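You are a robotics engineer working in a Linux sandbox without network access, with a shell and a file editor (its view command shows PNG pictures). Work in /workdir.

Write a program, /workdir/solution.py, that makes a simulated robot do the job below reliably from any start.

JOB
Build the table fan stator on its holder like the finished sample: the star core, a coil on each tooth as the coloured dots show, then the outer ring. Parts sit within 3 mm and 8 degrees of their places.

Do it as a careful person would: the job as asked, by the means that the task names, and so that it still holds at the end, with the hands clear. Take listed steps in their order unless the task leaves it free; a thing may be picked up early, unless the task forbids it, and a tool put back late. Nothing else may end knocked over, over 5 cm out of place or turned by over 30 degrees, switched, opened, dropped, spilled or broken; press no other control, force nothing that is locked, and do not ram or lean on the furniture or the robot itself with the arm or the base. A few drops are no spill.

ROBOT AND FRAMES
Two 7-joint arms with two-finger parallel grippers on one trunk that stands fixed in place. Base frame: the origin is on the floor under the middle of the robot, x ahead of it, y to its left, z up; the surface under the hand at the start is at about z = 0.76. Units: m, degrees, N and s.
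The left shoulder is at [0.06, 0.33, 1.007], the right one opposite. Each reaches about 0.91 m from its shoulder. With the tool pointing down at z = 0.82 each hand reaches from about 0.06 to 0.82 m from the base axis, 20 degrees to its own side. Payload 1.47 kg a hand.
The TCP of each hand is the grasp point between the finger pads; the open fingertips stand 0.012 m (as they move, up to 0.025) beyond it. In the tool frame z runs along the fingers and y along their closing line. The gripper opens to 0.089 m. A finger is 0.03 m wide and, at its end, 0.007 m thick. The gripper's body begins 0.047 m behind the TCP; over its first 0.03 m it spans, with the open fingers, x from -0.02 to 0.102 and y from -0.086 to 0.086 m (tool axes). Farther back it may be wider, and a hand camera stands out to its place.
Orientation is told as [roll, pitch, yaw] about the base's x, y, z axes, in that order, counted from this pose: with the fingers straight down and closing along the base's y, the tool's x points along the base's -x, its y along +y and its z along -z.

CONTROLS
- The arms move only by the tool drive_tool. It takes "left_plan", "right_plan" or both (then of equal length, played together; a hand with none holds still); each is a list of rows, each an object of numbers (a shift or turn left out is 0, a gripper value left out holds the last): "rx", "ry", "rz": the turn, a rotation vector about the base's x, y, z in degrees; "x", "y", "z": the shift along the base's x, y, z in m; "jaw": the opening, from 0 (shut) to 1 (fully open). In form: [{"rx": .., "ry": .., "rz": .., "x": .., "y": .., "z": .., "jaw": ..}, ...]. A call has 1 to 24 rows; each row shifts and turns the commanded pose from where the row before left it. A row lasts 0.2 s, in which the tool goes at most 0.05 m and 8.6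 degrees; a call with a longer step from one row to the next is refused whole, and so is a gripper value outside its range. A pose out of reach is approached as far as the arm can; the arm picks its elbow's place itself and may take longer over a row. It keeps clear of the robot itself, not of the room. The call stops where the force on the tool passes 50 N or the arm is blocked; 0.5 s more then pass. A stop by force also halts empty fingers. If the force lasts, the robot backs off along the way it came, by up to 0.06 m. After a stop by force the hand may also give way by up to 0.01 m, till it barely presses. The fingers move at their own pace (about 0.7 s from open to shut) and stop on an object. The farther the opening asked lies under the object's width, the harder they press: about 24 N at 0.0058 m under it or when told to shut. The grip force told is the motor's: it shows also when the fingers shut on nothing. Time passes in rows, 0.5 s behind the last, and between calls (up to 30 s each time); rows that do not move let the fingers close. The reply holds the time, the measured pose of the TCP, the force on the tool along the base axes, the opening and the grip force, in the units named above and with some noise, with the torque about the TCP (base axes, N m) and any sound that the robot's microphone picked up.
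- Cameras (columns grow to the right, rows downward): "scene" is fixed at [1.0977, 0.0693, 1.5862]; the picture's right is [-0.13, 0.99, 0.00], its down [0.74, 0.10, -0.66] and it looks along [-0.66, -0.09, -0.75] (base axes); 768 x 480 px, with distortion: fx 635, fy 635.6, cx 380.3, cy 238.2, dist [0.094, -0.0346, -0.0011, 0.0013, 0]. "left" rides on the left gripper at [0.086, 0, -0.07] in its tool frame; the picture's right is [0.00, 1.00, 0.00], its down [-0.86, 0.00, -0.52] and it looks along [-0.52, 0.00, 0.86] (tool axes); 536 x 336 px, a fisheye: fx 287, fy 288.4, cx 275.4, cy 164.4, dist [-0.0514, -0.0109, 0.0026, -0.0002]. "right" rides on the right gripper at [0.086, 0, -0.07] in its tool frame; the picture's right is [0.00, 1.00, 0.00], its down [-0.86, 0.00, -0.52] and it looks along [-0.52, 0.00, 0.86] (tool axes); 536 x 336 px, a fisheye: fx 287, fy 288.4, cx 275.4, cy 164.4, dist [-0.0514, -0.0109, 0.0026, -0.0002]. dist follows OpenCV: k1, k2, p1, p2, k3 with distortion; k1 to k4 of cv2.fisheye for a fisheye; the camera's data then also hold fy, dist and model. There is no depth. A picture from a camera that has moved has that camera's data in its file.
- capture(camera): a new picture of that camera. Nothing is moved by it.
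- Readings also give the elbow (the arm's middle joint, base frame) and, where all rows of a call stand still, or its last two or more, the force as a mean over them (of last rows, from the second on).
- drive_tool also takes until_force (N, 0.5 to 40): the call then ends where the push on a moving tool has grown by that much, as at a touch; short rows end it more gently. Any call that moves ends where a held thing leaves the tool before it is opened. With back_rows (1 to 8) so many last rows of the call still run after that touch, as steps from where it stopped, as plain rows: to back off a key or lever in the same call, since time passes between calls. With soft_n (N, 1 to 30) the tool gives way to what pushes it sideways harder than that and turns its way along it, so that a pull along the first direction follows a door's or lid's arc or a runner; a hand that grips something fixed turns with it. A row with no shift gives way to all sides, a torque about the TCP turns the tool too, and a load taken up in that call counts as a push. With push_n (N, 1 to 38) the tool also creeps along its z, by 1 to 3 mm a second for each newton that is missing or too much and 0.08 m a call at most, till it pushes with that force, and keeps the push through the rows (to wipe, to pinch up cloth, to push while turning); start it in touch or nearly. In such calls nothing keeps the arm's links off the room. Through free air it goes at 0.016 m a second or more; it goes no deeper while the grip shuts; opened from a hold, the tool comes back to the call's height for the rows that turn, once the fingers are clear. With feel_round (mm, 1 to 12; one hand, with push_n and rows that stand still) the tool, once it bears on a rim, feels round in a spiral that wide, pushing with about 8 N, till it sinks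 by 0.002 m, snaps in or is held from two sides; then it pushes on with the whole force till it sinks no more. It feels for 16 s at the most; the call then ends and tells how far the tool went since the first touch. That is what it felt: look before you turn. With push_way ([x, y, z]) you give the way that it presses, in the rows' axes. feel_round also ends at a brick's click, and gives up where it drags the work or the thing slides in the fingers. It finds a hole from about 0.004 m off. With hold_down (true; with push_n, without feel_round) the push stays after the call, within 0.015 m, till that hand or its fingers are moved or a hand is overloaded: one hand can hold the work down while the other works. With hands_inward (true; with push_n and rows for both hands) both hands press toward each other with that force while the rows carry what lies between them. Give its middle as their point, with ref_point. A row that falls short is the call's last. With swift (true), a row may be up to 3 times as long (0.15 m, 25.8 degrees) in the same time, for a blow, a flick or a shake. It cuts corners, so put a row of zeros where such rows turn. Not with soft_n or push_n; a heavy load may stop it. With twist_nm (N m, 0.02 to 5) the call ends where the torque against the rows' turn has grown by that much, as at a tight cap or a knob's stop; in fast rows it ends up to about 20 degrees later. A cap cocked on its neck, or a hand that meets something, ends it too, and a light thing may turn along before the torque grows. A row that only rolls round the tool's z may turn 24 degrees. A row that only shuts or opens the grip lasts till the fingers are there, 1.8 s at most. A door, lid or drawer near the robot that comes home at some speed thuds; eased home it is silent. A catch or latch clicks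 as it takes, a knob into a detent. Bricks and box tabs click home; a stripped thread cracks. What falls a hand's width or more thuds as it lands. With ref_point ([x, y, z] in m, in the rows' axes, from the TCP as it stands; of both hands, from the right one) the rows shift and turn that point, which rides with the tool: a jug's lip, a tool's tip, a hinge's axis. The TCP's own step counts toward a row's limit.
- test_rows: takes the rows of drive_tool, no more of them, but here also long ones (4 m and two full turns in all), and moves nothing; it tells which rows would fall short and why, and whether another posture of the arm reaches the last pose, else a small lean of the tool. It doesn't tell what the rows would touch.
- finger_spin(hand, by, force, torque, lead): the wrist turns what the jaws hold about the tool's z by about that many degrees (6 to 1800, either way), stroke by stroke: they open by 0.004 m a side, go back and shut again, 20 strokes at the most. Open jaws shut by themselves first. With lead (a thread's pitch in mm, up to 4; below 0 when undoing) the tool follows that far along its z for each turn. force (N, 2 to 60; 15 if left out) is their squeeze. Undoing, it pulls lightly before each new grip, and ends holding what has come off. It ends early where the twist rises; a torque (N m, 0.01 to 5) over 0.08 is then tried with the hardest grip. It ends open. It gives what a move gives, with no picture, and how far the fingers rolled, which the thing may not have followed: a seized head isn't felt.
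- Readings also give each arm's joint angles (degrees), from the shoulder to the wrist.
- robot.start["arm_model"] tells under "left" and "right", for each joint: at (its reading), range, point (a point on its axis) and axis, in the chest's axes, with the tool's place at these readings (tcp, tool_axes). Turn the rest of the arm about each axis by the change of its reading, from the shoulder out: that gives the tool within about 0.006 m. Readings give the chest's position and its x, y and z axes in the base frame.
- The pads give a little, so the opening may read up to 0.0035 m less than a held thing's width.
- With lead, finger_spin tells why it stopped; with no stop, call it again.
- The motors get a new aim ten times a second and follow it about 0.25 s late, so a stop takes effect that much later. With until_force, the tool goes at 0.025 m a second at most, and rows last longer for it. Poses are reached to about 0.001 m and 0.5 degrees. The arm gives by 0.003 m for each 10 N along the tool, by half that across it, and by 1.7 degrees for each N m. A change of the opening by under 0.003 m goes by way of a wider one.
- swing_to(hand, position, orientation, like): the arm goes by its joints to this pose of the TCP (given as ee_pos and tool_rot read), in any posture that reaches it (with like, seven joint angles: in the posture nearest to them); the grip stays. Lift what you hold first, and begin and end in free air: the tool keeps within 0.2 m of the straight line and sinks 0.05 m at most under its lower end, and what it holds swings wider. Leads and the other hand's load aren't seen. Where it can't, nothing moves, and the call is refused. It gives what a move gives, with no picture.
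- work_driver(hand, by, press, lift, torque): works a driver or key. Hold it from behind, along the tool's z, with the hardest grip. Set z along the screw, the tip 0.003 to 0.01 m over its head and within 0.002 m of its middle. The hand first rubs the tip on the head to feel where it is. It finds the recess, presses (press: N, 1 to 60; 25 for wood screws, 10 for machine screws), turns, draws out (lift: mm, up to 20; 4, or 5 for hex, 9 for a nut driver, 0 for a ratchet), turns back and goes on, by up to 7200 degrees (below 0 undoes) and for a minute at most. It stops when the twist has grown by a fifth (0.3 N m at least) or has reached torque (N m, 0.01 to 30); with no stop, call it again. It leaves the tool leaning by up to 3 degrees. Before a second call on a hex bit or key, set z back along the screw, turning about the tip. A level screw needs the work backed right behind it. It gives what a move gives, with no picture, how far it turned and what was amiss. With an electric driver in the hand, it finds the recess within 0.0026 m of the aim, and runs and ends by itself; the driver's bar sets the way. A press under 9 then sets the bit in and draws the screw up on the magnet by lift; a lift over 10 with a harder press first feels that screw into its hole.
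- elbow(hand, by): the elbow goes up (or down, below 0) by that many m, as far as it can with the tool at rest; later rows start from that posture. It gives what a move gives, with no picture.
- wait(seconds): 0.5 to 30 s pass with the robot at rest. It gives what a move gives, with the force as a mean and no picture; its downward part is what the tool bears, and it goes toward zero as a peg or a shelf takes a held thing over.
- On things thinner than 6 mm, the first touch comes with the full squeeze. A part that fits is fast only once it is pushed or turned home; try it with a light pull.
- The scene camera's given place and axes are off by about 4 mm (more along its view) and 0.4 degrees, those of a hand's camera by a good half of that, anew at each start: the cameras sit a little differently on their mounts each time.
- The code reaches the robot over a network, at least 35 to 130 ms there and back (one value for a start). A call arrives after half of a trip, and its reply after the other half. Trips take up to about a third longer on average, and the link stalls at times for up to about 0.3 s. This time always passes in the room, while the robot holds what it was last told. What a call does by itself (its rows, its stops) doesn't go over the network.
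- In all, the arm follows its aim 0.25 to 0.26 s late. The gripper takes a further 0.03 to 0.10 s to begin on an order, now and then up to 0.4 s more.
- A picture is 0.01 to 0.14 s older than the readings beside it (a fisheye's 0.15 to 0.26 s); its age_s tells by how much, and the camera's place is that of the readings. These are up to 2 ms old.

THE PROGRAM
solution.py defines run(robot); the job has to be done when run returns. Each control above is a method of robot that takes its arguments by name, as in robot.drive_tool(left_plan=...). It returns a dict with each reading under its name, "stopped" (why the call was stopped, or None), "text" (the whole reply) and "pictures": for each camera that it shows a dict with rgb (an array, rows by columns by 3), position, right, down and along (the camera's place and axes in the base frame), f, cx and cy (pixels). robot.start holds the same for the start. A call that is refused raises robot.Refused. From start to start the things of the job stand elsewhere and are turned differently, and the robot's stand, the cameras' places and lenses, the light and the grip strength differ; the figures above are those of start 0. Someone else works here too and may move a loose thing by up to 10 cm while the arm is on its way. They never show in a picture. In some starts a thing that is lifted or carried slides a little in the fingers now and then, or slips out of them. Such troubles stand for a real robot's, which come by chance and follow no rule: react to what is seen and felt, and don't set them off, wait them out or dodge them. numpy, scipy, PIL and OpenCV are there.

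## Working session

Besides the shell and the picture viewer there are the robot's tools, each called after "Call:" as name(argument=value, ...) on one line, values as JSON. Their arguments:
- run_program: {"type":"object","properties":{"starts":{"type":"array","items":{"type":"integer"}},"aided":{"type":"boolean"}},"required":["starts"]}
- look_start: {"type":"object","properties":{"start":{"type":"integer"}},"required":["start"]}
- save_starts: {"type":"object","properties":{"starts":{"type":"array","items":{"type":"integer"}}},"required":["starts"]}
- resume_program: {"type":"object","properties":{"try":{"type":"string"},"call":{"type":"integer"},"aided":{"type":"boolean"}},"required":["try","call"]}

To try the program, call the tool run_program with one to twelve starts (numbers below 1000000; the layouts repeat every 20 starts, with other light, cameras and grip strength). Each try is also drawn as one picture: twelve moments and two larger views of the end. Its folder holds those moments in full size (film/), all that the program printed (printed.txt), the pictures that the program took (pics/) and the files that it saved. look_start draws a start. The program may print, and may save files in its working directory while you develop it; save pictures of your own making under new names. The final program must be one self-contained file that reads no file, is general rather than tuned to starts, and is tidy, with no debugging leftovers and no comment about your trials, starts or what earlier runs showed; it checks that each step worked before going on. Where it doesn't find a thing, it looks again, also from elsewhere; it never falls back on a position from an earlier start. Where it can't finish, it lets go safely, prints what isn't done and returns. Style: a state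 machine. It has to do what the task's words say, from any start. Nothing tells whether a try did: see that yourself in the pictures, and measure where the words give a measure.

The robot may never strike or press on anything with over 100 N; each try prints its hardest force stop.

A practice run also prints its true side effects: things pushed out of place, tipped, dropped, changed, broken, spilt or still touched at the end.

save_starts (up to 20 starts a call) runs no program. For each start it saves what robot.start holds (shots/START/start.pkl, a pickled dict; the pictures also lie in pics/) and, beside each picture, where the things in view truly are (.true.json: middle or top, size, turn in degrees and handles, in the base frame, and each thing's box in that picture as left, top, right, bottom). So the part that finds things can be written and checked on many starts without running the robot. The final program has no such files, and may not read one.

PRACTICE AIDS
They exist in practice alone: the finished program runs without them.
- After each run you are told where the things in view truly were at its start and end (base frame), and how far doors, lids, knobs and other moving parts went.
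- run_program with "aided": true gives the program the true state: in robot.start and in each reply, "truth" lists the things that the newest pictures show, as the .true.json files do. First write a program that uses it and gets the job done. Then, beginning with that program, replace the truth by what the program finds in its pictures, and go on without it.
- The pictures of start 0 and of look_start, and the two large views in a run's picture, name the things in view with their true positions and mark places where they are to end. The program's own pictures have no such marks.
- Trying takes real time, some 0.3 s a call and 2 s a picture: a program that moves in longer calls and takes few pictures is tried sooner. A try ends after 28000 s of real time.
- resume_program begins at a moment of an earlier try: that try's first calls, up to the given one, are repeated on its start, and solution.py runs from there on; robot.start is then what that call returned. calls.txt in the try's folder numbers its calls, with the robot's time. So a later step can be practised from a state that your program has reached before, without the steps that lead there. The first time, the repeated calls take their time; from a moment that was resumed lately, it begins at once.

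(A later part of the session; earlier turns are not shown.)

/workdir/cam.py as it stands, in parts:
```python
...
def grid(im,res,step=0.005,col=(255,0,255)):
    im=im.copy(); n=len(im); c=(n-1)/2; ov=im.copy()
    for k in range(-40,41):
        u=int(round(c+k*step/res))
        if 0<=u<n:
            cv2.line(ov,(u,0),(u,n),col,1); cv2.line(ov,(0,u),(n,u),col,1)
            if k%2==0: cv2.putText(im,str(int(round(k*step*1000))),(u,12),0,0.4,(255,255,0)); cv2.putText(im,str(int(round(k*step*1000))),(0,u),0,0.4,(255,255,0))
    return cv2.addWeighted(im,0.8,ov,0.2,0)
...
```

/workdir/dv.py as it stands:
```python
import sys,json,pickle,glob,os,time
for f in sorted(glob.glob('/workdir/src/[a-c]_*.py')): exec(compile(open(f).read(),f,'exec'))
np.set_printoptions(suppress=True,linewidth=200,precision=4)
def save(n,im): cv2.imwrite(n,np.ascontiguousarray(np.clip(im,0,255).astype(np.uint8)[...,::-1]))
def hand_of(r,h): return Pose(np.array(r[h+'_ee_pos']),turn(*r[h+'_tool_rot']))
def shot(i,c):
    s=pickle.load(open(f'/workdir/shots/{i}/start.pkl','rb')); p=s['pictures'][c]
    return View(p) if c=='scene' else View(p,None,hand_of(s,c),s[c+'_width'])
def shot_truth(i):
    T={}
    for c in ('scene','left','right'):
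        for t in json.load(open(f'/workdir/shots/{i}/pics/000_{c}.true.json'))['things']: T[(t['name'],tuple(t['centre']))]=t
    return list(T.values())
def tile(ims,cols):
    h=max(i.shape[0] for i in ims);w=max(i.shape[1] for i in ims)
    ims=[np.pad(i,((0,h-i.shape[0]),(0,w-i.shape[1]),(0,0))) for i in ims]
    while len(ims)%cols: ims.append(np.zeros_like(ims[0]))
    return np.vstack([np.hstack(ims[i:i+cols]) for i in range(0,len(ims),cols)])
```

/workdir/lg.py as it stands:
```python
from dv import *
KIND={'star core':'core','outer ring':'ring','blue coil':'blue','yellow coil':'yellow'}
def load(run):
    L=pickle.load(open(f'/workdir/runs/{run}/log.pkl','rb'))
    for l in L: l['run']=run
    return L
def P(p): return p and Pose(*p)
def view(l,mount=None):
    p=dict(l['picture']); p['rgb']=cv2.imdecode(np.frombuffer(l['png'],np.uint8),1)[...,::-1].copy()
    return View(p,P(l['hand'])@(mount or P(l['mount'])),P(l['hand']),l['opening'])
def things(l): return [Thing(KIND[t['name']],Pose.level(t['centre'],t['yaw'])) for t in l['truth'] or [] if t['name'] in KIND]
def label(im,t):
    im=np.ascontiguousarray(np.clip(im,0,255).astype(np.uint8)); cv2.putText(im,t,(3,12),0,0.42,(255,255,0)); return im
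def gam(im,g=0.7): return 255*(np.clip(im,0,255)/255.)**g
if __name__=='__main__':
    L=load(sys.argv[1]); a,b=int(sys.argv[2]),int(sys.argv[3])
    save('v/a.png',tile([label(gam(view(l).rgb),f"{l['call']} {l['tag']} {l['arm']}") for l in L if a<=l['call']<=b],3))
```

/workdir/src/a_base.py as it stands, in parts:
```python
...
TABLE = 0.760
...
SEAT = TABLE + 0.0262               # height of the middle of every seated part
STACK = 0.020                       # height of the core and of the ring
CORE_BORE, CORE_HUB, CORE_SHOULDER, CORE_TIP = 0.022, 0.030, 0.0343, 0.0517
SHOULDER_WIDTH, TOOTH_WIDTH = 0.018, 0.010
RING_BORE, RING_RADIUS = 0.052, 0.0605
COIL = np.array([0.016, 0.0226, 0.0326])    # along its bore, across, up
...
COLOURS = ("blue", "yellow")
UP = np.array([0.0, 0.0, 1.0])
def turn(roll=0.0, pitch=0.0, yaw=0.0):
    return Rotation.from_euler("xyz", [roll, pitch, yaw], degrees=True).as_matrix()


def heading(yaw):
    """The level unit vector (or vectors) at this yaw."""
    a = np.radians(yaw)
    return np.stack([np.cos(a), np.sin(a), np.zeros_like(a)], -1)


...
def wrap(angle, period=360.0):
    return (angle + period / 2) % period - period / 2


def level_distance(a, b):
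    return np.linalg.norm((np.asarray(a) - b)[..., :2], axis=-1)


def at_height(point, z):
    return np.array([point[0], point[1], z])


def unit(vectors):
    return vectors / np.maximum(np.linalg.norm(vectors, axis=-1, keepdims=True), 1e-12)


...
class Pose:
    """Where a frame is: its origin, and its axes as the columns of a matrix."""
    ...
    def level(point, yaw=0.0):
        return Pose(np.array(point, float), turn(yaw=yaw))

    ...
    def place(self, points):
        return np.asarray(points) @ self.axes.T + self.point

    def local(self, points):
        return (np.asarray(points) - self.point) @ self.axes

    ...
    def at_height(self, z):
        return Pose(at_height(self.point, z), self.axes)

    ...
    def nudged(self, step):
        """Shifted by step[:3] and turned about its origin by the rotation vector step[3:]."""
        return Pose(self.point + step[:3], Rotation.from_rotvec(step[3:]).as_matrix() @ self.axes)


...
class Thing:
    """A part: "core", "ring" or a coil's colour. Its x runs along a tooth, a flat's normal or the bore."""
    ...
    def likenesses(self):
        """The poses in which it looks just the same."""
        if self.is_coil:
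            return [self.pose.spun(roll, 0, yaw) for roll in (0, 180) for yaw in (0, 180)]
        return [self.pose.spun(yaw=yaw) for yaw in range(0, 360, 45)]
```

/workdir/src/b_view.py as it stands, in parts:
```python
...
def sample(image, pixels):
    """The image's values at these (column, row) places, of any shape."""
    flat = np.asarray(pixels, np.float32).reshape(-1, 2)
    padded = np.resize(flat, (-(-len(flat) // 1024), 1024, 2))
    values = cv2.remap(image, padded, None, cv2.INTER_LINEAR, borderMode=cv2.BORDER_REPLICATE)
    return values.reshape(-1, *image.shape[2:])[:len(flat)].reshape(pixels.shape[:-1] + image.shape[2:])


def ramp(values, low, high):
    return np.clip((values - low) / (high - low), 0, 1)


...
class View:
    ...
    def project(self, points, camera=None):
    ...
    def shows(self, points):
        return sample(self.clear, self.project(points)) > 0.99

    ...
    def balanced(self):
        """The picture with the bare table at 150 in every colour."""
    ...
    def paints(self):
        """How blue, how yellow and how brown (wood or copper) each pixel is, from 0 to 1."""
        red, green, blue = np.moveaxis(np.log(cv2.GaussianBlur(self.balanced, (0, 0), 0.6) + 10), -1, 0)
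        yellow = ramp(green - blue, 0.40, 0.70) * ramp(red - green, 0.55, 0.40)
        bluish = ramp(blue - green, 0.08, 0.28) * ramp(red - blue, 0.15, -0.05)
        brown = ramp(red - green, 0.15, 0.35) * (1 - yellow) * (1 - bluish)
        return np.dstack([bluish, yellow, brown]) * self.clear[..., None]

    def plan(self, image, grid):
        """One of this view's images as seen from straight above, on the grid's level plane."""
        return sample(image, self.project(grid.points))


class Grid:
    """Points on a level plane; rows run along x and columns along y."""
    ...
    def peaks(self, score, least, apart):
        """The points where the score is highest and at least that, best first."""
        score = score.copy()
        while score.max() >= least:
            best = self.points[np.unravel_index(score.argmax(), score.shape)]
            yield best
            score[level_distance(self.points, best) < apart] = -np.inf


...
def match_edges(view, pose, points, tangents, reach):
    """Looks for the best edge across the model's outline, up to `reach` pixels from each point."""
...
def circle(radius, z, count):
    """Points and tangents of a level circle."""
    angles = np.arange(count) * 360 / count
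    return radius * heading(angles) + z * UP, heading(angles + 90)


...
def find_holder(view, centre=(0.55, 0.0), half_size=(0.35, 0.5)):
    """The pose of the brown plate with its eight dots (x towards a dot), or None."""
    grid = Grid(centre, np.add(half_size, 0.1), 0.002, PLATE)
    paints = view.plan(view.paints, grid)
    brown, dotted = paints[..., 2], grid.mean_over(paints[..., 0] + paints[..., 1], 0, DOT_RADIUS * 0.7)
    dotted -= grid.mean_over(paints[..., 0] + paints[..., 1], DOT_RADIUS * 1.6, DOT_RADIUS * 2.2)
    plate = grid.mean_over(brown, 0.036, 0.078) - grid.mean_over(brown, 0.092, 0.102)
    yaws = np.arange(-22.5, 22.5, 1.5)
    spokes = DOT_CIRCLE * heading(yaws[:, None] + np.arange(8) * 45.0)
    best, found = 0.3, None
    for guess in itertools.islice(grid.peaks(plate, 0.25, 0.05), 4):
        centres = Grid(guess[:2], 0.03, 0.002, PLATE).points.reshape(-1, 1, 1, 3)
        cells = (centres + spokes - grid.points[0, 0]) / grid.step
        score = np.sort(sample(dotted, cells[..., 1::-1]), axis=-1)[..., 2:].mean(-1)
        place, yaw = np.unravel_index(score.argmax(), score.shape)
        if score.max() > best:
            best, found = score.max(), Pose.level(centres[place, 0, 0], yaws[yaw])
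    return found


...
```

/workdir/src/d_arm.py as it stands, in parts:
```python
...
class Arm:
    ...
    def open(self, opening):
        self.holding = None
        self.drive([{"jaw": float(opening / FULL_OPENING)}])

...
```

View /workdir/v/a.png

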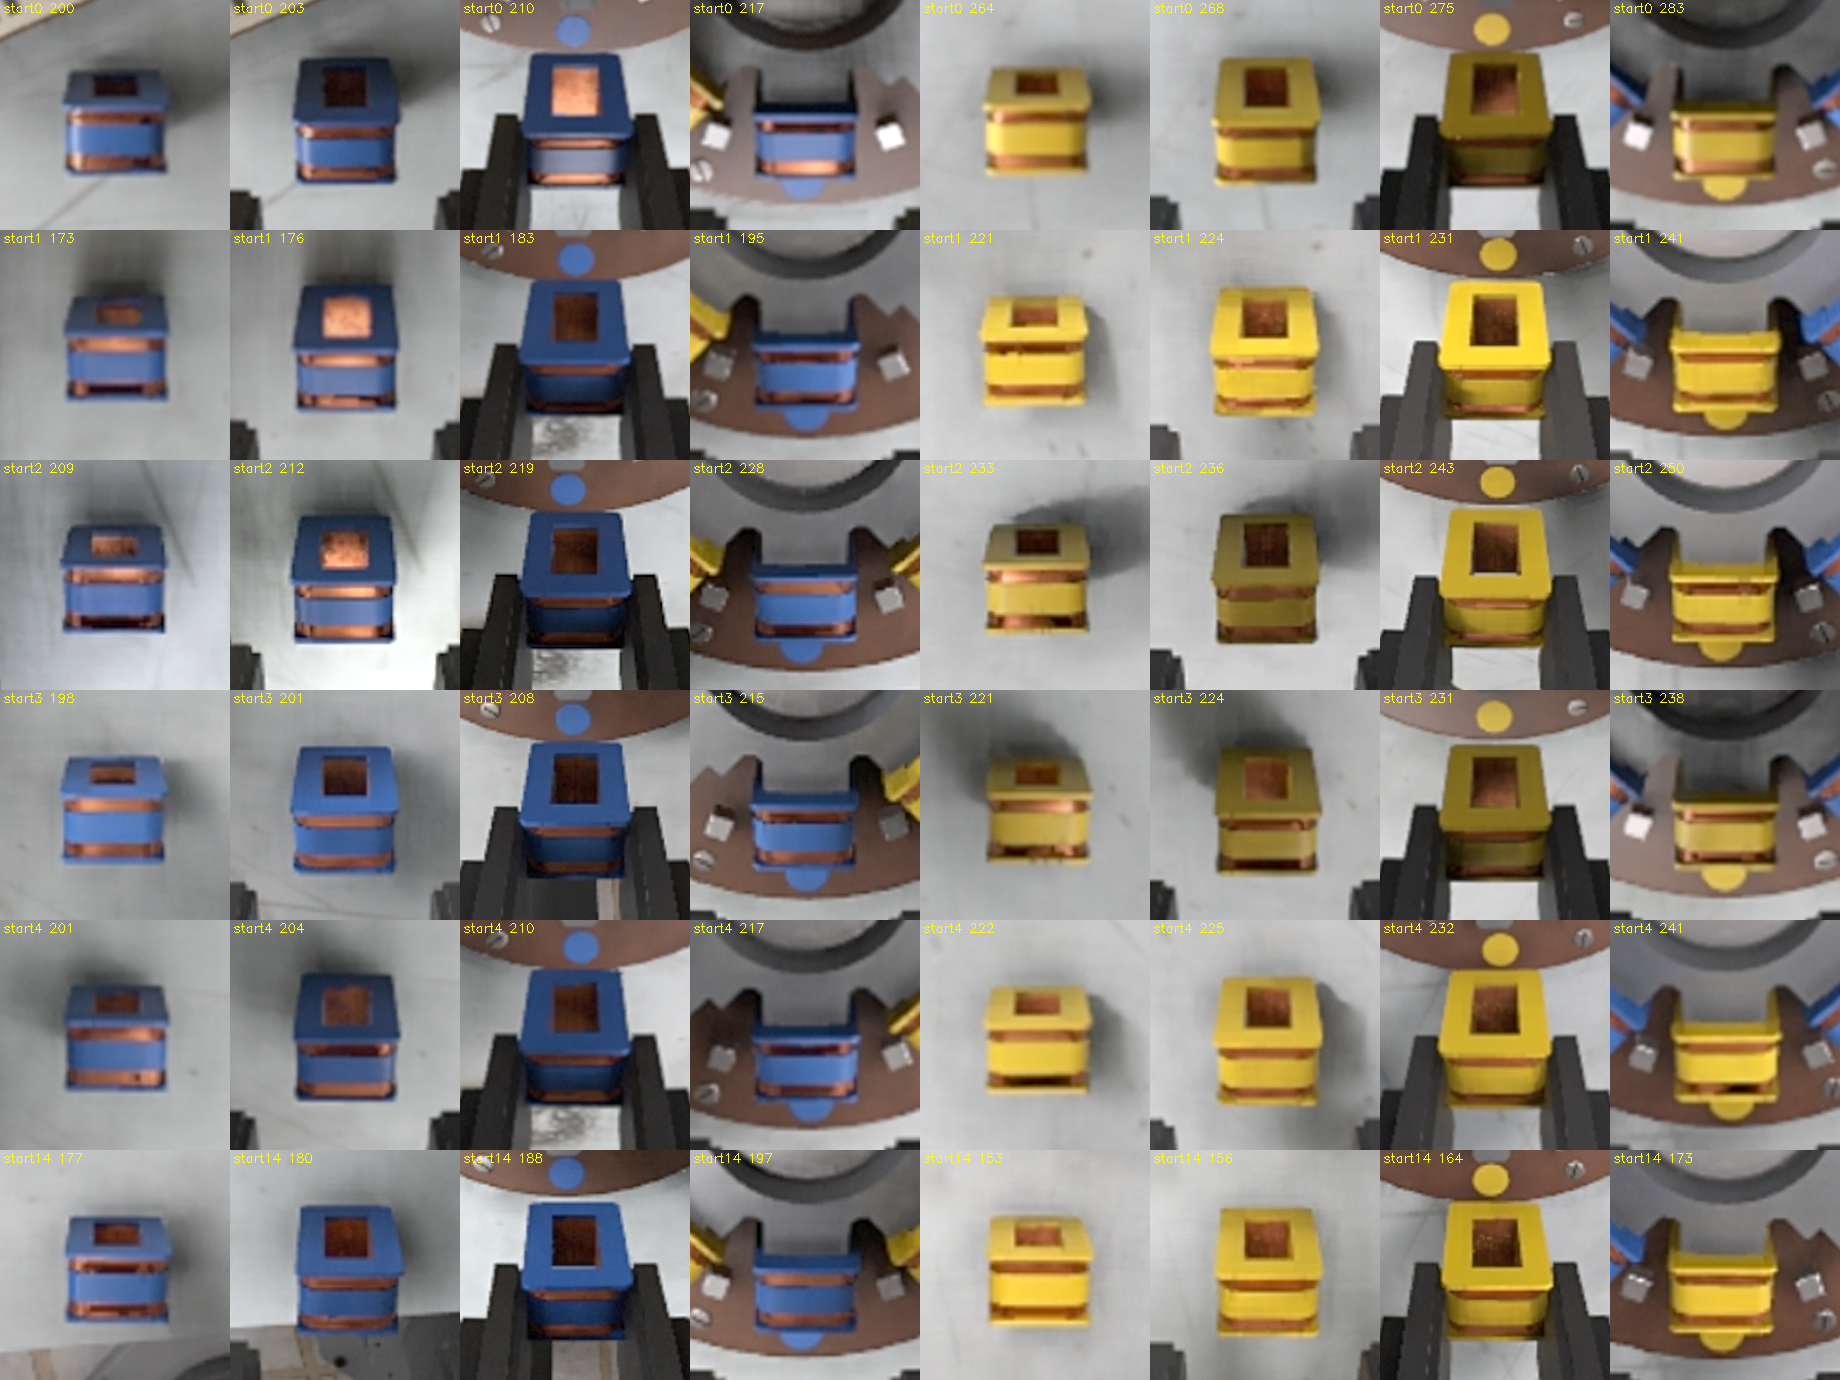

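```bash
cd /workdir && cat > src/c_find.py <<'E'
# ------------------------------------------------------------------ the core and the ring, by their edges

SLIDE_AND_SPIN = np.eye(6)[[0, 1, 5]]       # how a thing that rests on a level surface can move
ANY_WAY = np.eye(6)


def polygon(points, spacing):
    """Points and tangents along a line of straight pieces, repeated eight times round the z axis."""
    places, tangents = [], []
    for a, b in zip(points, points[1:]):
        a, b = at_height(a, 0), at_height(b, 0)
        count = max(1, round(np.linalg.norm(b - a) / spacing))
        places += [a + (b - a) * (i + 0.5) / count for i in range(count)]
        tangents += [unit(b - a)] * count
    turns = [turn(yaw=yaw).T for yaw in range(0, 360, 45)]
    return np.concatenate([places @ t for t in turns]), np.concatenate([tangents @ t for t in turns])


def outline(kind):
    """The part's outline at half height: points, and tangents that have the metal on their left."""
    if kind == "core":
        shoulder, tooth = SHOULDER_WIDTH / 2, TOOTH_WIDTH / 2
        side = [(np.sqrt(CORE_HUB ** 2 - shoulder ** 2), -shoulder), (CORE_SHOULDER, -shoulder),
                (CORE_SHOULDER, -tooth), (CORE_TIP, -tooth)]
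        outer = polygon(side + [(x, -y) for x, y in side[::-1]], 0.003)
        inner = circle(CORE_BORE, 0, 40)
    else:
        half_flat = RING_BORE * np.tan(np.pi / 8)
        outer = circle(RING_RADIUS, 0, 96)
        inner = polygon([(RING_BORE, -half_flat), (RING_BORE, half_flat)], 0.0035)
    return np.concatenate([outer[0], inner[0]]), np.concatenate([outer[1], -inner[1]])


OUTLINES = {kind: outline(kind) for kind in ("core", "ring")}


def visible_outline(view, thing, foot):
    """The top edges and, with `foot`, the foot of every wall that the camera faces."""
    points, tangents = OUTLINES[thing.kind]
    eye = thing.pose.local(view.camera.point)
    facing = (np.cross(tangents, UP) * unit(eye - points)).sum(1) > 0.12 if foot else slice(0)
    return (np.concatenate([points + STACK / 2 * UP, points[facing] - STACK / 2 * UP]),
            np.concatenate([tangents, tangents[facing]]))


def fit_outline(views, thing, freedom, reaches=(5, 3, 2, 1.5), foot=True):
    """The core or ring laid on the edges in these views, and the share of its outline that is found."""
    def misses(x):
        pose = thing.pose.nudged(x @ freedom)
        return np.concatenate([e.weights * e.misses(pose) for e in edges] + [x / 0.05])

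    for reach in reaches:
        edges = [match_edges(view, thing.pose, *visible_outline(view, thing, foot), reach) for view in views]
        x = least_squares(misses, np.zeros(len(freedom)), x_scale=0.001, loss="cauchy", f_scale=reach / 3).x
        thing = Thing(thing.kind, thing.pose.nudged(x @ freedom))
    shares = [(e.weights * (np.abs(e.misses(thing.pose)) < 1.0)).sum() / max(len(e.weights), 120) for e in edges]
    return thing, min(shares)


def outline_guesses(view, kind, grid, count):
    """The level poses, with the top face on the grid, at which the outline matches best."""
    light = cv2.GaussianBlur(view.plan(np.log(view.balanced.mean(2) + 20), grid), (0, 0), 0.8)
    along_x, along_y = np.gradient(light)
    slope = (along_x + 1j * along_y) * cv2.erode(view.plan(view.clear, grid), np.ones((5, 5)))
    field = slope ** 2 / (np.abs(slope) ** 2 + 0.03 ** 2)
    half = int(np.ceil(RING_RADIUS / grid.step)) + 1
    yaws, scores = np.arange(0, 45, 3.0), []
    for yaw in yaws:
        points, tangents = (part @ turn(yaw=yaw).T for part in OUTLINES[kind])
        kernel = np.zeros((2 * half + 1, 2 * half + 1), complex)
        cells = np.round(points[:, :2] / grid.step).astype(int) + half
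        np.add.at(kernel, tuple(cells.T), -(tangents[:, 0] + 1j * tangents[:, 1]) ** 2 / len(points))
        scores.append(sum(cv2.filter2D(part(field).astype(np.float32), -1, part(kernel).astype(np.float32),
                                       borderType=cv2.BORDER_CONSTANT) for part in (np.real, np.imag)))
    best_yaw = yaws[np.argmax(scores, axis=0)]
    return [Thing(kind, Pose.level(grid.points[cell] - STACK / 2 * UP, best_yaw[cell]))
            for cell in itertools.islice(grid.peaks(np.max(scores, axis=0), 0.15, 0.012), count)]


# ------------------------------------------------------------------ the coils, by their colours

WINDING = COIL - (0.0, 0.002, 0.002)
COIL_BORE = np.array([0.011, 0.021])
COPPER_BAND = (0.0036, 0.0066)      # on either side of the tape, from the coil's middle
RESTS = [np.eye(3), turn(pitch=90), turn(roll=90)]      # upright, on a flange, on its side


class CoilSight:
    """Rays of a view round a place, each with what a coil's paint or its copper would gain by it."""

    def __init__(self, view, colour, centre, radius, count):
        self.eye = view.camera.point
        line = unit(centre - self.eye)
        across = unit(np.cross(line, view.camera.axes[:, 1]))
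        index = np.arange(count)
        disc = radius * np.sqrt((index + 0.5) / count)[:, None] * heading(137.508 * index)[:, :2]
        points = centre + disc @ np.array([across, np.cross(line, across)])
        pixels = view.project(points)
        paints = sample(view.paints, pixels)
        own, copper = paints[:, COLOURS.index(colour)], paints[:, 2]
        lit = ramp(sample(view.balanced, pixels).max(1), 20, 50)
        foreign = (1 - own - copper) * lit
        self.shown = sample(view.clear, pixels)
        self.gains = np.array([own - foreign - 0.4 * copper, 0.8 * copper - foreign - 0.4 * own]) * self.shown
        self.rays = unit(points - self.eye).astype(np.float32)
        self.area = np.pi * radius ** 2 / count

    def cast(self, points, axes):
        """For coils at these poses: which rays hit them, and which of those meet copper."""
        origin = np.einsum("ni,nij->jn", self.eye - points, axes).astype(np.float32)[..., None]
        rays = np.moveaxis(axes.astype(np.float32), -1, 0) @ self.rays.T + np.float32(1e-9)
        middle, stride = -origin / rays, 1 / np.abs(rays)

        def crossing(size):
            half = (size / 2).astype(np.float32)[:, None, None] * stride
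            return (middle - half).max(0), (middle + half).min(0)

        def in_bore(depth):
            return ((np.abs(origin[1] + depth * rays[1]) < COIL_BORE[0] / 2)
                    & (np.abs(origin[2] + depth * rays[2]) < COIL_BORE[1] / 2))

        near, far = crossing(COIL)
        outer, inner = (np.abs(origin[0] + depth * rays[0]) for depth in (near, crossing(WINDING)[0]))
        wire = (np.maximum(outer, inner) < COPPER_BAND[1]) & (inner > COPPER_BAND[0])
        bore = in_bore(near)
        return (near < far) & ~(bore & in_bore(far)), wire | bore

    def scores(self, points, axes):
        hit, copper = self.cast(points, axes)
        return ((hit & ~copper) @ self.gains[0] + (hit & copper) @ self.gains[1]) * self.area

    def share(self, pose):
        """How well the view agrees with a coil at this pose, up to 1."""
        hit = self.cast(pose.point[None], pose.axes[None])[0][0]
        seen = max(hit @ self.shown, 0.6 * hit.sum(), 1)
        return float(self.scores(pose.point[None], pose.axes[None])[0] / (seen * self.area))


def fit_coil(views, coil, freedom, shift=0.002, swing=8.0, rays=1500):
    """The coil moved to where the views agree best with it, their gain, and how well they agree."""
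    sights = [CoilSight(view, coil.kind, coil.pose.point, 0.022 + 2 * shift, rays) for view in views]
    spread = freedom * np.repeat([shift, np.radians(swing)], 3)
    draws, pose = np.random.default_rng(0), coil.pose
    for scale in 0.72 ** np.arange(9):
        steps = draws.normal(size=(6 * len(freedom), len(freedom))) @ spread * scale
        steps = np.concatenate([steps, -steps])
        axes = Rotation.from_rotvec(steps[:, 3:]).as_matrix() @ pose.axes
        scores = sum(sight.scores(pose.point + steps[:, :3], axes) for sight in sights)
        pose = pose.nudged(steps[np.argsort(-scores)[:len(steps) // 7]].mean(0))
    gain = sum(sight.scores(pose.point[None], pose.axes[None])[0] for sight in sights)
    return Thing(coil.kind, pose), gain, min(sight.share(pose) for sight in sights)


def resting_coil(views, colour, spot, floors, rays=1500):
    """The best fitting coil on the last view's line of sight to the spot, resting on one of the floors."""
    eye, fits = views[-1].camera.point, []
    sights = [CoilSight(view, colour, spot, 0.032, 600) for view in views]
    shifts = Grid((0, 0), 0.006, 0.003, 0.0).points.reshape(-1, 3)
    for floor, rest in itertools.product(floors, RESTS):
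        z = floor + np.abs(rest[2]) @ COIL / 2
        centre = eye + (spot - eye) * (z - eye[2]) / (spot[2] - eye[2])
        axes = np.repeat([turn(yaw=yaw) @ rest for yaw in range(0, 180, 15)], len(shifts), axis=0)
        points = np.tile(centre + shifts, (12, 1))
        scores = sum(sight.scores(points, axes) for sight in sights)
        first = scores.argmax()
        second = np.where(np.abs(np.einsum("ij,nij->n", axes[first], axes) - 1) < 1.6, scores, -np.inf).argmax()
        fits += [(scores[i], Thing(colour, Pose(points[i], axes[i]))) for i in (first, second)]
    fits.sort(key=lambda fit: -fit[0])
    coil, _, share = max((fit_coil(views, coil, SLIDE_AND_SPIN, rays=rays) for _, coil in fits[:4]),
                         key=lambda fit: fit[1])
    return coil, share


E
python3 - <<'E'
import re
p='/workdir/src/b_view.py'; s=open(p).read()
s=s.replace('''        """The points where the score is highest and at least that, best first."""
        score = score.copy()
        while score.max() >= least:
            best = self.points[np.unravel_index(score.argmax(), score.shape)]
            yield best
            score[level_distance(self.points, best) < apart] = -np.inf''','''        """The cells where the score is highest and at least that, best first."""
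        score = score.copy()
        while score.max() >= least:
            cell = np.unravel_index(score.argmax(), score.shape)
            yield cell
            score[level_distance(self.points, self.points[cell]) < apart] = -np.inf''')
s=s.replace('''    for guess in itertools.islice(grid.peaks(plate, 0.25, 0.05), 4):
        centres = Grid(guess[:2], 0.03''','''    for cell in itertools.islice(grid.peaks(plate, 0.25, 0.05), 4):
        centres = Grid(grid.points[cell][:2], 0.03''')
open(p,'w').write(s)
E
cat > t3.py <<'E'
from lg import *
RUNS=sys.argv[1:] or ['011_start0','012_start1','012_start2','012_start3','012_start4','012_start5','012_start14']
def stat(n,E):
    E=np.array(E); print(n,len(E),'\n  mean',E.mean(0).round(2),'\n  sd  ',E.std(0).round(2),'\n  min ',E.min(0).round(2),'\n  max ',E.max(0).round(2))
def near(l,kind,p): return min([t for t in things(l) if t.kind==kind],key=lambda t:level_distance(t.pose.point,p))
def err(t,g,per=180):
    return [*(g.pose.local(t.pose.point)*1000),wrap(t.pose.yaw-g.pose.yaw,per),t.pose.tilt]
if __name__=='__main__':
  rng=np.random.default_rng(1); R={}
  for run in RUNS:
    for l in load(run):
        m=l['move']
        if not m or m['kind'] not in COLOURS: continue
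        v=view(l); t0=time.time()
        if l['tag']=='approach':
            g=near(l,m['kind'],m['start'][0]); g=Thing(g.kind,max(g.likenesses(),key=lambda p:np.trace(p.axes.T@v.hand.axes)).at_height(TABLE+COIL[2]/2))
            t,s=resting_coil([v],g.kind,g.pose.point+[*rng.uniform(-.004,.004,2),0],[TABLE])
            k='high' if v.hand.point[2]>0.85 else 'low'
        elif l['held']:
            g=Thing(m['kind'],v.hand@P(l['held'])); A=v.hand.axes
            F=np.zeros((3,6)); F[0,:3]=A[:,0];F[1,:3]=A[:,2];F[2,3:]=A[:,1]
            t,_,s=fit_coil([v],Thing(g.kind,g.pose.nudged(rng.uniform(-1,1,3)*[.003,.003,.1]@F)),F,rays=3000); k='held'
            R.setdefault('pitch',[]).append([np.degrees(np.arcsin((g.pose.axes.T@t.pose.axes)[0,2]))])
        elif l['tag']=='seat_coil':
            g=near(l,m['kind'],m['goal'][0]); g=Thing(g.kind,max(g.likenesses(),key=lambda p:np.trace(p.axes.T@v.hand.axes)).at_height(SEAT))
            t,_,s=fit_coil([v],Thing(g.kind,g.pose.nudged(rng.uniform(-1,1,3)*[.002,.002,.05]@SLIDE_AND_SPIN)),SLIDE_AND_SPIN,rays=3000); k='seated'
        else: continue
        e=err(t,g)+[s,time.time()-t0]; R.setdefault(k+' '+g.kind,[]).append(e)
        if np.abs(e[:3]).max()>2 or abs(e[3])>5 or s<0.5: print(run,l['call'],k,g.kind,np.round(e,2))
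  for k in sorted(R): stat(k,R[k])
E
python3 t3.py
```

```text
011_start0 82 seated blue [ 0.54 -0.21  0.   -0.16  0.    0.24  0.04]
011_start0 104 seated yellow [0.79 1.38 0.   0.14 0.   0.19 0.04]
011_start0 128 seated blue [ 0.31 -0.44  0.   -0.25  0.    0.31  0.04]
011_start0 150 seated yellow [-0.22 -0.96  0.    1.26  0.    0.17  0.05]
011_start0 155 high yellow [0.02 0.45 0.   0.09 0.   0.5  0.1 ]
011_start0 165 held yellow [ 1.64 -0.   -2.02  0.    0.55  0.71  0.04]
011_start0 173 seated yellow [ 0.23  0.44  0.   -0.47  0.    0.29  0.04]
011_start0 196 seated blue [ 0.63  0.7   0.   -0.4   0.    0.24  0.04]
011_start0 200 high blue [ 0.73 -0.03  0.   -0.96  0.    0.48  0.09]
011_start0 217 seated blue [ 0.52 -0.1   0.   -0.2   0.    0.15  0.04]
011_start0 222 high yellow [-0.01  0.47  0.    1.43  0.    0.49  0.1 ]
011_start0 243 high yellow [ 0.02 -0.05  0.    0.05  0.    0.49  0.1 ]
011_start0 275 held yellow [ 2.99  0.   -3.03  0.    0.2   0.74  0.05]
011_start0 283 seated yellow [ 0.55  0.37  0.   -0.69  0.    0.25  0.04]
012_start1 79 seated blue [0.05 0.26 0.   0.2  0.   0.23 0.04]
012_start1 102 seated blue [ 0.24  0.12  0.   -0.39  0.    0.12  0.04]
012_start1 124 seated blue [-0.67 -0.11  0.   -0.02  0.    0.26  0.04]
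012_start1 128 high yellow [-0.15  0.35  0.   -0.42  0.    0.5   0.08]
012_start1 146 seated yellow [-0.08  0.31  0.    0.7   0.    0.18  0.04]
012_start1 168 seated yellow [0.27 0.43 0.   0.97 0.   0.21 0.05]
012_start1 195 seated blue [0.24 0.52 0.   0.54 0.   0.23 0.04]
012_start1 216 seated yellow [ 0.11  0.28  0.   -1.16  0.    0.32  0.04]
012_start1 241 seated yellow [ 0.12  0.33  0.   -0.67  0.    0.18  0.04]
012_start2 82 seated blue [ 0.37 -0.01  0.    0.71  0.    0.24  0.05]
012_start2 109 seated blue [0.86 0.21 0.   0.02 0.   0.02 0.05]
012_start2 133 seated yellow [0.42 0.27 0.   0.75 0.   0.4  0.05]
012_start2 155 seated blue [-0.13  0.6   0.    0.4   0.    0.26  0.05]
012_start2 181 seated yellow [0.22 0.58 0.   0.34 0.   0.18 0.05]
012_start2 203 seated yellow [ 0.39  0.04  0.   -0.01  0.    0.21  0.05]
012_start2 228 seated blue [-0.12  0.15  0.    0.03  0.    0.22  0.05]
012_start2 233 high yellow [-0.27  0.41  0.   -0.36  0.    0.4   0.1 ]
012_start2 250 seated yellow [ 0.47 -0.55  0.   -1.09  0.    0.21  0.04]
012_start3 80 seated blue [ 0.21 -0.17  0.   -0.48  0.    0.16  0.05]
012_start3 84 high yellow [ 0.5  -0.55  0.    0.15  0.    0.46  0.1 ]
012_start3 97 held yellow [ 1.58  0.   -2.02  0.    1.1   0.67  0.05]
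012_start3 104 seated yellow [-0.11  0.02  0.    0.36  0.    0.34  0.05]
012_start3 126 seated yellow [ 0.49 -0.3   0.    0.33  0.    0.2   0.05]
012_start3 148 seated blue [ 0.29 -0.41  0.   -2.23  0.    0.26  0.05]
012_start3 172 seated yellow [ 0.72  0.38  0.   -1.39  0.    0.2   0.05]
012_start3 193 seated blue [ 0.72 -0.26  0.    0.76  0.    0.18  0.05]
012_start3 215 seated blue [0.27 0.53 0.   0.58 0.   0.23 0.05]
012_start3 221 high yellow [ 0.16 -0.3   0.   -0.64  0.    0.4   0.11]
012_start3 231 held yellow [ 3.52 -0.   -2.86  0.    0.39  0.75  0.05]
012_start3 238 seated yellow [-0.01  0.25  0.   -0.28  0.    0.26  0.05]
012_start4 86 seated yellow [ 0.12  0.28  0.   -1.38  0.    0.16  0.04]
012_start4 107 seated blue [0.14 0.15 0.   0.79 0.   0.24 0.06]
012_start4 111 high yellow [-0.23 -0.4   0.    1.79  0.    0.46  0.1 ]
012_start4 121 held yellow [ 2.   -0.   -2.21  0.    0.63  0.58  0.04]
012_start4 128 seated yellow [0.25 0.45 0.   0.06 0.   0.26 0.04]
012_start4 151 seated blue [ 0.14 -0.62  0.   -0.26  0.    0.12  0.05]
012_start4 175 seated blue [ 0.01  0.43  0.   -0.87  0.    0.27  0.05]
012_start4 179 high yellow [ 0.27 -0.36  0.   -0.58  0.    0.47  0.11]
012_start4 196 seated yellow [0.16 0.31 0.   0.86 0.   0.19 0.06]
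012_start4 217 seated blue [ 0.53 -0.22  0.   -0.29  0.    0.19  0.05]
012_start4 241 seated yellow [ 0.    0.77  0.   -0.88  0.    0.2   0.05]
012_start5 101 seated blue [-0.1   0.51  0.   -0.39  0.    0.26  0.06]
012_start5 123 seated blue [-0.09  0.4   0.   -1.24  0.    0.23  0.04]
012_start5 127 high yellow [-0.21  0.15  0.    0.18  0.    0.44  0.1 ]
012_start5 144 seated yellow [-0.02 -0.02  0.    0.04  0.    0.27  0.04]
012_start5 165 seated yellow [0.03 0.41 0.   0.71 0.   0.2  0.04]
012_start5 186 seated blue [0.15 0.22 0.   0.96 0.   0.2  0.05]
012_start5 208 seated blue [ 0.66 -0.61  0.   -0.62  0.    0.18  0.05]
012_start5 214 high yellow [-0.53  0.38  0.    1.29  0.    0.34  0.1 ]
012_start5 232 seated yellow [-0.02  0.7   0.   -0.82  0.    0.27  0.05]
012_start5 255 seated yellow [-0.06 -0.63  0.   -1.32  0.    0.2   0.04]
012_start14 83 seated yellow [ 0.17  0.44  0.   -0.59  0.    0.25  0.04]
012_start14 105 seated yellow [ 0.25 -0.47  0.    0.19  0.    0.23  0.04]
012_start14 127 seated blue [ 0.42 -0.45  0.   -0.09  0.    0.25  0.04]
012_start14 149 seated blue [ 0.77 -0.29  0.   -0.31  0.    0.08  0.04]
012_start14 164 held yellow [ 2.2   0.   -1.59  0.    0.12  0.8   0.04]
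012_start14 173 seated yellow [ 0.88 -0.36  0.    0.89  0.    0.22  0.06]
012_start14 197 seated blue [ 0.57 -0.49  0.   -0.08  0.    0.22  0.04]
held blue 27 
  mean [ 0.11  0.    0.25 -0.    0.56  0.76  0.05] 
  sd   [0.77 0.   0.87 0.   0.46 0.06 0.01] 
  min  [-1.46 -0.   -1.57 -0.    0.13  0.55  0.03] 
  max  [1.84 0.   1.65 0.   2.35 0.82 0.07]
held yellow 27 
  mean [ 0.42  0.   -0.37  0.    0.83  0.72  0.04] 
  sd   [1.3  0.   1.32 0.   0.6  0.07 0.  ] 
  min  [-1.56 -0.   -3.03 -0.    0.12  0.51  0.04] 
  max  [3.52 0.   1.87 0.   2.67 0.8  0.05]
high blue 27 
  mean [ 0.03 -0.02  0.   -0.18  0.    0.64  0.1 ] 
  sd   [0.36 0.26 0.   0.83 0.   0.06 0.01] 
  min  [-0.73 -0.6   0.   -1.67  0.    0.48  0.08] 
  max  [0.73 0.41 0.   1.31 0.   0.72 0.13]
high yellow 29 
  mean [-0.07 -0.06  0.    0.28  0.    0.53  0.1 ] 
  sd   [0.31 0.42 0.   0.8  0.   0.08 0.01] 
  min  [-0.98 -0.84  0.   -1.19  0.    0.34  0.08] 
  max  [0.5  0.67 0.   2.13 0.   0.65 0.11]
low blue 27 
  mean [0.04 0.07 0.   0.06 0.   0.71 0.1 ] 
  sd   [0.33 0.27 0.   0.85 0.   0.04 0.01] 
  min  [-0.63 -0.48  0.   -1.47  0.    0.63  0.09] 
  max  [0.59 0.55 0.   2.6  0.   0.78 0.13]
low yellow 29 
  mean [-0.01  0.03  0.   -0.17  0.    0.64  0.1 ] 
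  sd   [0.31 0.39 0.   0.73 0.   0.05 0.01] 
  min  [-0.74 -1.13  0.   -1.65  0.    0.54  0.08] 
  max  [0.6  0.84 0.   1.21 0.   0.72 0.13]
pitch 54 
  mean [-0.1] 
  sd   [0.84] 
  min  [-1.55] 
  max  [2.47]
seated blue 27 
  mean [ 0.28  0.01  0.   -0.12  0.    0.21  0.05] 
  sd   [0.34 0.39 0.   0.66 0.   0.06 0.01] 
  min  [-0.67 -0.62  0.   -2.23  0.    0.02  0.04] 
  max  [0.86 0.7  0.   0.96 0.   0.31 0.06]
seated yellow 27 
  mean [ 0.23  0.19  0.   -0.12  0.    0.23  0.05] 
  sd   [0.28 0.48 0.   0.79 0.   0.05 0.01] 
  min  [-0.22 -0.96  0.   -1.39  0.    0.16  0.04] 
  max  [0.88 1.38 0.   1.26 0.   0.4  0.06]
```

```bash
cd /workdir && cat > t4.py <<'E'
from t3 import *
D={k:[] for k in ('blue','yellow','copper','table','plate')}
for run in RUNS:
    for l in load(run):
        m=l['move']
        if not m or m['kind'] not in COLOURS or l['tag']=='survey' or l['tag']=='recover': continue
        v=view(l); B=cv2.GaussianBlur(v.balanced,(0,0),0.6)
        if l['tag']=='approach': g=near(l,m['kind'],m['start'][0]).pose.at_height(TABLE+COIL[2]/2)
        elif l['held']: g=v.hand@P(l['held'])
        else:
            p=P(l['holder']).place(circle(0.078,0,40)[0]); p=p[v.shows(p)]; D['plate'].append(sample(B,v.project(p))); continue
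        s=CoilSight(v,m['kind'],g.point,0.03,1500); pts=s.eye+s.rays*0.1
        H,C=s.cast(g.point+np.r_[np.eye(3),-np.eye(3)]*0.0006,np.array([g.axes]*6)); px=sample(B,v.project(pts)); ok=s.shown>0.99
        D[m['kind']].append(px[H.all(0)&~C.any(0)&ok]); D['copper'].append(px[H.all(0)&C.all(0)&ok])
        if l['tag']=='approach': D['table'].append(px[~H.any(0)&ok][::4])
ims=[]
for k in D:
    X=np.log(np.concatenate(D[k])+10); a=X[:,0]-X[:,1]; b=X[:,1]-X[:,2]
    print(k,len(X),'r-g',np.percentile(a,[2,10,50,90,98]).round(2),'g-b',np.percentile(b,[2,10,50,90,98]).round(2),'max',np.percentile(np.exp(X.max(1))-10,[2,10,50,90]).round())
    h=np.histogram2d(-b,a,bins=(170,110),range=[(-2.2,1.2),(-1,1.2)])[0]; im=np.repeat((255*np.log1p(h)/np.log1p(h.max()))[...,None],3,2)
    im=cv2.resize(im,None,fx=3,fy=3,interpolation=0)
    for x in np.arange(-1,1.2,0.2): cv2.line(im,(int((x+1)*150),0),(int((x+1)*150),510),(0,90,0) if abs(x)>.01 else (255,0,0))
    for y in np.arange(-2.2,1.2,0.2): cv2.line(im,(0,int((y+2.2)*150)),(330,int((y+2.2)*150)),(0,90,0) if abs(y)>.01 else (255,0,0))
    ims.append(label(im,k))
save('v/a.png',tile(ims,5))
E
python3 t4.py
```

```text
blue 14445 r-g [-0.67 -0.55 -0.34 -0.07  0.16] g-b [-0.63 -0.59 -0.5  -0.28 -0.13] max [ 23.  40.  83. 147.]
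yellow 15597 r-g [0.12 0.18 0.22 0.26 0.32] g-b [0.34 0.62 1.11 1.5  1.75] max [ 36.  60. 129. 197.]
copper 13181 r-g [0.04 0.3  0.56 0.7  0.81] g-b [-0.36 -0.1   0.4   0.94  1.28] max [ 15.  25.  60. 129.]
table 30587 r-g [-0.05 -0.03 -0.01  0.01  0.13] g-b [-0.03 -0.02  0.    0.03  0.13] max [ 39.  65. 121. 155.]
plate 1495 r-g [-0.08  0.15  0.3   0.39  0.43] g-b [-0.38  0.03  0.15  0.24  0.9 ] max [ 27.  43.  74. 109.]
```

View /workdir/v/a.png

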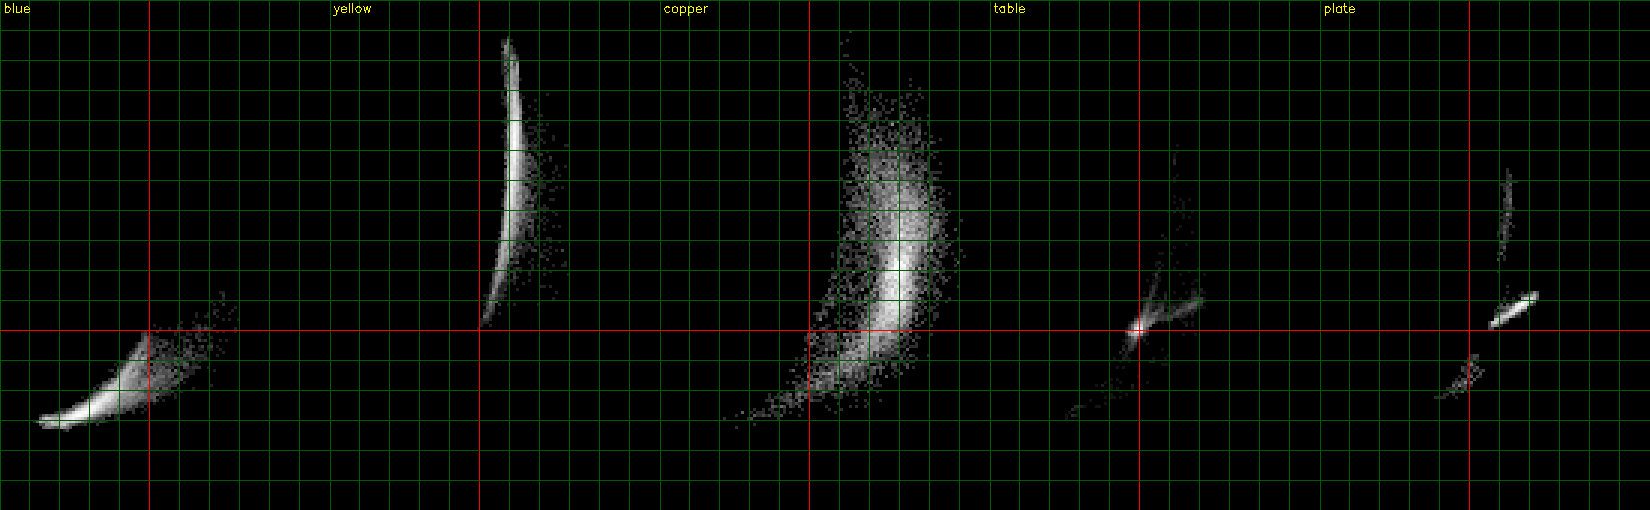

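```bash
cd /workdir && python3 - <<'E'
p='/workdir/src/b_view.py'; s=open(p).read()
a=s.index('        yellow = ramp(green - blue'); b=s.index('        return np.dstack([bluish')
s=s[:a]+'''        yellow = ramp(2 * green - blue - red, 0.12, 0.40) * ramp(red - green, 0.46, 0.28) * ramp(red - green, 0.0, 0.08)
        bluish = ramp(blue - green, 0.08, 0.28) * ramp(red - green, 0.25, -0.05)
        brown = ramp(red - green, 0.12, 0.30) * (1 - yellow - bluish)
'''+s[b:]
open(p,'w').write(s)
p='/workdir/src/c_find.py'; s=open(p).read()
s=s.replace("def __init__(self, view, colour, centre, radius, count):\n        self.eye = view.camera.point","def __init__(self, view, colour, centre, radius, count, hidden_below=0.0):\n        self.eye, self.hidden_below = view.camera.point, hidden_below")
s=s.replace("        return (near < far) & ~(bore & in_bore(far)), wire | bore","        high = self.eye[2] + near * self.rays[:, 2] > self.hidden_below\n        return (near < far) & high & ~(bore & in_bore(far)), wire | bore")
s=s.replace("def fit_coil(views, coil, freedom, shift=0.002, swing=8.0, rays=1500):","def fit_coil(views, coil, freedom, shift=0.002, swing=8.0, rays=1500, hidden_below=0.0):")
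s=s.replace("0.022 + 2 * shift, rays) for view","0.022 + 2 * shift, rays, hidden_below) for view")
open(p,'w').write(s)
p='/workdir/t3.py'; s=open(p).read()
s=s.replace("SLIDE_AND_SPIN,rays=3000); k='seated'","SLIDE_AND_SPIN,rays=3000,hidden_below=SEAT+0.009); k='seated'").replace("or s<0.5","or s<0.4").replace("np.abs(e[:3]).max()>2 ","np.abs(e[:3]).max()>3 ")
s=s.replace("print(n,len(E),'\\n  mean',E.mean(0).round(2),'\\n  sd  ',E.std(0).round(2),'\\n  min ',E.min(0).round(2),'\\n  max ',E.max(0).round(2))","print(n,len(E),'mean',E.mean(0).round(2),'sd',E.std(0).round(2),'\\n     min',E.min(0).round(2),'max',E.max(0).round(2))")
s=s.replace("R.setdefault('pitch',[]).append([np.degrees(np.arcsin((g.pose.axes.T@t.pose.axes)[0,2]))])","R.setdefault('pitch,across',[]).append([np.degrees(np.arcsin((g.pose.axes.T@t.pose.axes)[0,2])),1000*np.cross(t.pose.point-g.pose.point,unit(g.pose.point-v.camera.point))@A[:,1]])")
open(p,'w').write(s)
E
python3 t3.py; cat > t5.py <<'E'
from t3 import *
rng=np.random.default_rng(1); R={}; ims=[]
def draw(v,t):
    im=gam(cv2.resize(v.balanced*1.2,None,fx=1.5,fy=1.5,interpolation=cv2.INTER_CUBIC)).astype(np.uint8)
    for u in (v.project(t.pose.place(visible_outline(v,t,True)[0]))+0.5)*1.5-0.5: cv2.circle(im,tuple((u*16).astype(int)),10,(255,0,0),-1,cv2.LINE_AA,4)
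    c=np.clip((v.project(t.pose.point)*1.5).astype(int)-230,0,[804-460,504-460]); return im[c[1]:c[1]+460,c[0]:c[0]+460]
for run in RUNS:
    for l in load(run):
        m=l['move']
        if not m or m['kind'] in COLOURS or l['tag'] in('survey','recover'): continue
        v=view(l); t0=time.time(); kind=m['kind']; g=near(l,kind,m['start'][0]); tr=[t for t in l['truth'] if kind in t['name']][0]
        if l['tag']=='approach':
            G=outline_guesses(v,kind,Grid(g.pose.point[:2],0.13,0.0015,TABLE+STACK),1)
            t,s=fit_outline([v],G[0],SLIDE_AND_SPIN); k='high' if v.hand.point[2]>0.85 else 'low'
        else:
            k='held' if l['held'] else 'seated'
            t,s=fit_outline([v],Thing(kind,g.pose.nudged(rng.uniform(-1,1,6)*[.002,.002,.002,.02,.02,.02])),ANY_WAY,reaches=(8,5,3,2,1.5),foot=k=='held' or kind=='core')
        e=[*((t.pose.point-g.pose.point)@v.hand.axes*1000),wrap(t.pose.yaw-g.pose.yaw,45),t.pose.tilt-tr['tilt'],s,time.time()-t0]; R.setdefault(kind+' '+k,[]).append(e)
        if run==RUNS[-2] and len(ims)<12: ims.append(label(draw(v,t),f"{k} {np.round(e[:6],1)}"))
for k in sorted(R): stat(k,R[k])
save('v/a.png',tile(ims,4))
E
python3 t5.py
```

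```text
012_start3 231 held yellow [ 3.34  0.   -2.8   0.    0.59  0.78  0.05]
held blue 27 mean [ 0.07  0.    0.36 -0.    0.67  0.74  0.05] sd [0.75 0.   0.84 0.   0.42 0.06 0.  ] 
     min [-1.35 -0.   -1.17 -0.    0.11  0.56  0.04] max [1.52 0.   1.63 0.   1.7  0.81 0.06]
held yellow 27 mean [0.03 0.   0.11 0.   0.67 0.76 0.05] sd [1.17 0.   1.27 0.   0.38 0.04 0.  ] 
     min [-1.67 -0.   -2.8  -0.    0.1   0.63  0.04] max [3.34 0.   1.81 0.   1.66 0.82 0.06]
high blue 27 mean [ 0.05 -0.02  0.   -0.14  0.    0.61  0.11] sd [0.34 0.28 0.   0.7  0.   0.06 0.01] 
     min [-0.62 -0.51  0.   -1.98  0.    0.47  0.09] max [0.63 0.53 0.   1.06 0.   0.7  0.15]
high yellow 29 mean [-0.04 -0.04  0.    0.12  0.    0.68  0.11] sd [0.25 0.44 0.   0.5  0.   0.05 0.01] 
     min [-0.78 -1.01  0.   -0.85  0.    0.55  0.1 ] max [0.31 0.66 0.   1.3  0.   0.76 0.13]
low blue 27 mean [-0.    0.04  0.    0.02  0.    0.68  0.12] sd [0.34 0.28 0.   0.86 0.   0.04 0.01] 
     min [-0.61 -0.45  0.   -1.16  0.    0.59  0.09] max [0.6  0.41 0.   2.46 0.   0.74 0.13]
low yellow 29 mean [-0.02  0.06  0.   -0.1   0.    0.72  0.11] sd [0.33 0.35 0.   0.74 0.   0.04 0.01] 
     min [-0.75 -0.81  0.   -1.5   0.    0.66  0.1 ] max [0.6  0.92 0.   1.38 0.   0.8  0.12]
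pitch,across 54 mean [-0.33  0.18] sd [0.67 0.36] 
     min [-1.79 -0.61] max [0.9  1.02]
seated blue 27 mean [0.16 0.06 0.   0.13 0.   0.68 0.05] sd [0.31 0.41 0.   0.56 0.   0.07 0.  ] 
     min [-0.63 -0.68  0.   -1.03  0.    0.44  0.04] max [0.68 0.82 0.   1.15 0.   0.75 0.06]
seated yellow 27 mean [ 0.12  0.23  0.   -0.05  0.    0.76  0.05] sd [0.25 0.39 0.   0.66 0.   0.03 0.  ] 
     min [-0.35 -0.63  0.   -1.6   0.    0.68  0.04] max [0.67 0.94 0.   1.45 0.   0.81 0.06]
core held 7 mean [-0.56  0.11  0.57  0.03  0.48  0.69  0.08] sd [0.35 0.09 0.42 0.3  0.24 0.03 0.01] 
     min [-1.32 -0.04 -0.11 -0.36  0.14  0.65  0.08] max [-0.24  0.21  1.1   0.57  0.91  0.73  0.1 ]
core high 8 mean [-0.28  0.04 -0.   -0.03  0.    0.66  0.18] sd [0.39 0.4  0.   0.34 0.   0.04 0.03] 
     min [-0.86 -0.42 -0.   -0.53  0.    0.57  0.15] max [0.18 0.76 0.   0.49 0.   0.71 0.27]
core low 8 mean [-0.38  0.06 -0.   -0.13  0.    0.64  0.16] sd [0.33 0.35 0.   0.3  0.   0.04 0.01] 
     min [-0.87 -0.48 -0.   -0.51  0.    0.59  0.15] max [0.04 0.64 0.   0.5  0.   0.71 0.18]
core seated 7 mean [-0.95  0.22  1.4   0.08  0.34  0.76  0.1 ] sd [0.23 0.43 0.12 0.19 0.22 0.04 0.01] 
     min [-1.38 -0.69  1.22 -0.16  0.07  0.7   0.08] max [-0.64  0.8   1.6   0.49  0.7   0.8   0.11]
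ring held 18 mean [-0.28  0.6  -0.81  0.79 -0.05  0.68  0.14] sd [0.46 1.03 1.52 1.96 0.6  0.05 0.04] 
     min [-1.09 -1.14 -2.93 -3.48 -0.94  0.59  0.11] max [0.57 2.74 2.36 6.01 1.91 0.76 0.28]
ring high 7 mean [-0.5  -0.31 -0.    1.08  0.    0.63  0.19] sd [0.23 0.34 0.   2.43 0.   0.02 0.01] 
     min [-0.93 -0.83 -0.   -2.34  0.    0.6   0.17] max [-0.17  0.3   0.    5.39  0.    0.65  0.2 ]
ring low 7 mean [-0.53 -0.2  -0.    2.84  0.    0.63  0.19] sd [0.38 0.46 0.   2.52 0.   0.05 0.01] 
     min [-1.18 -0.79 -0.    0.05  0.    0.58  0.18] max [0.11 0.77 0.   7.18 0.   0.71 0.21]
ring seated 6 mean [-1.3  -0.42  1.21  0.01  0.87  0.76  0.12] sd [0.29 0.11 0.56 0.54 0.49 0.09 0.01] 
     min [-1.63 -0.55  0.51 -0.85  0.44  0.58  0.11] max [-0.74 -0.26  2.25  0.72  1.83  0.84  0.13]
```

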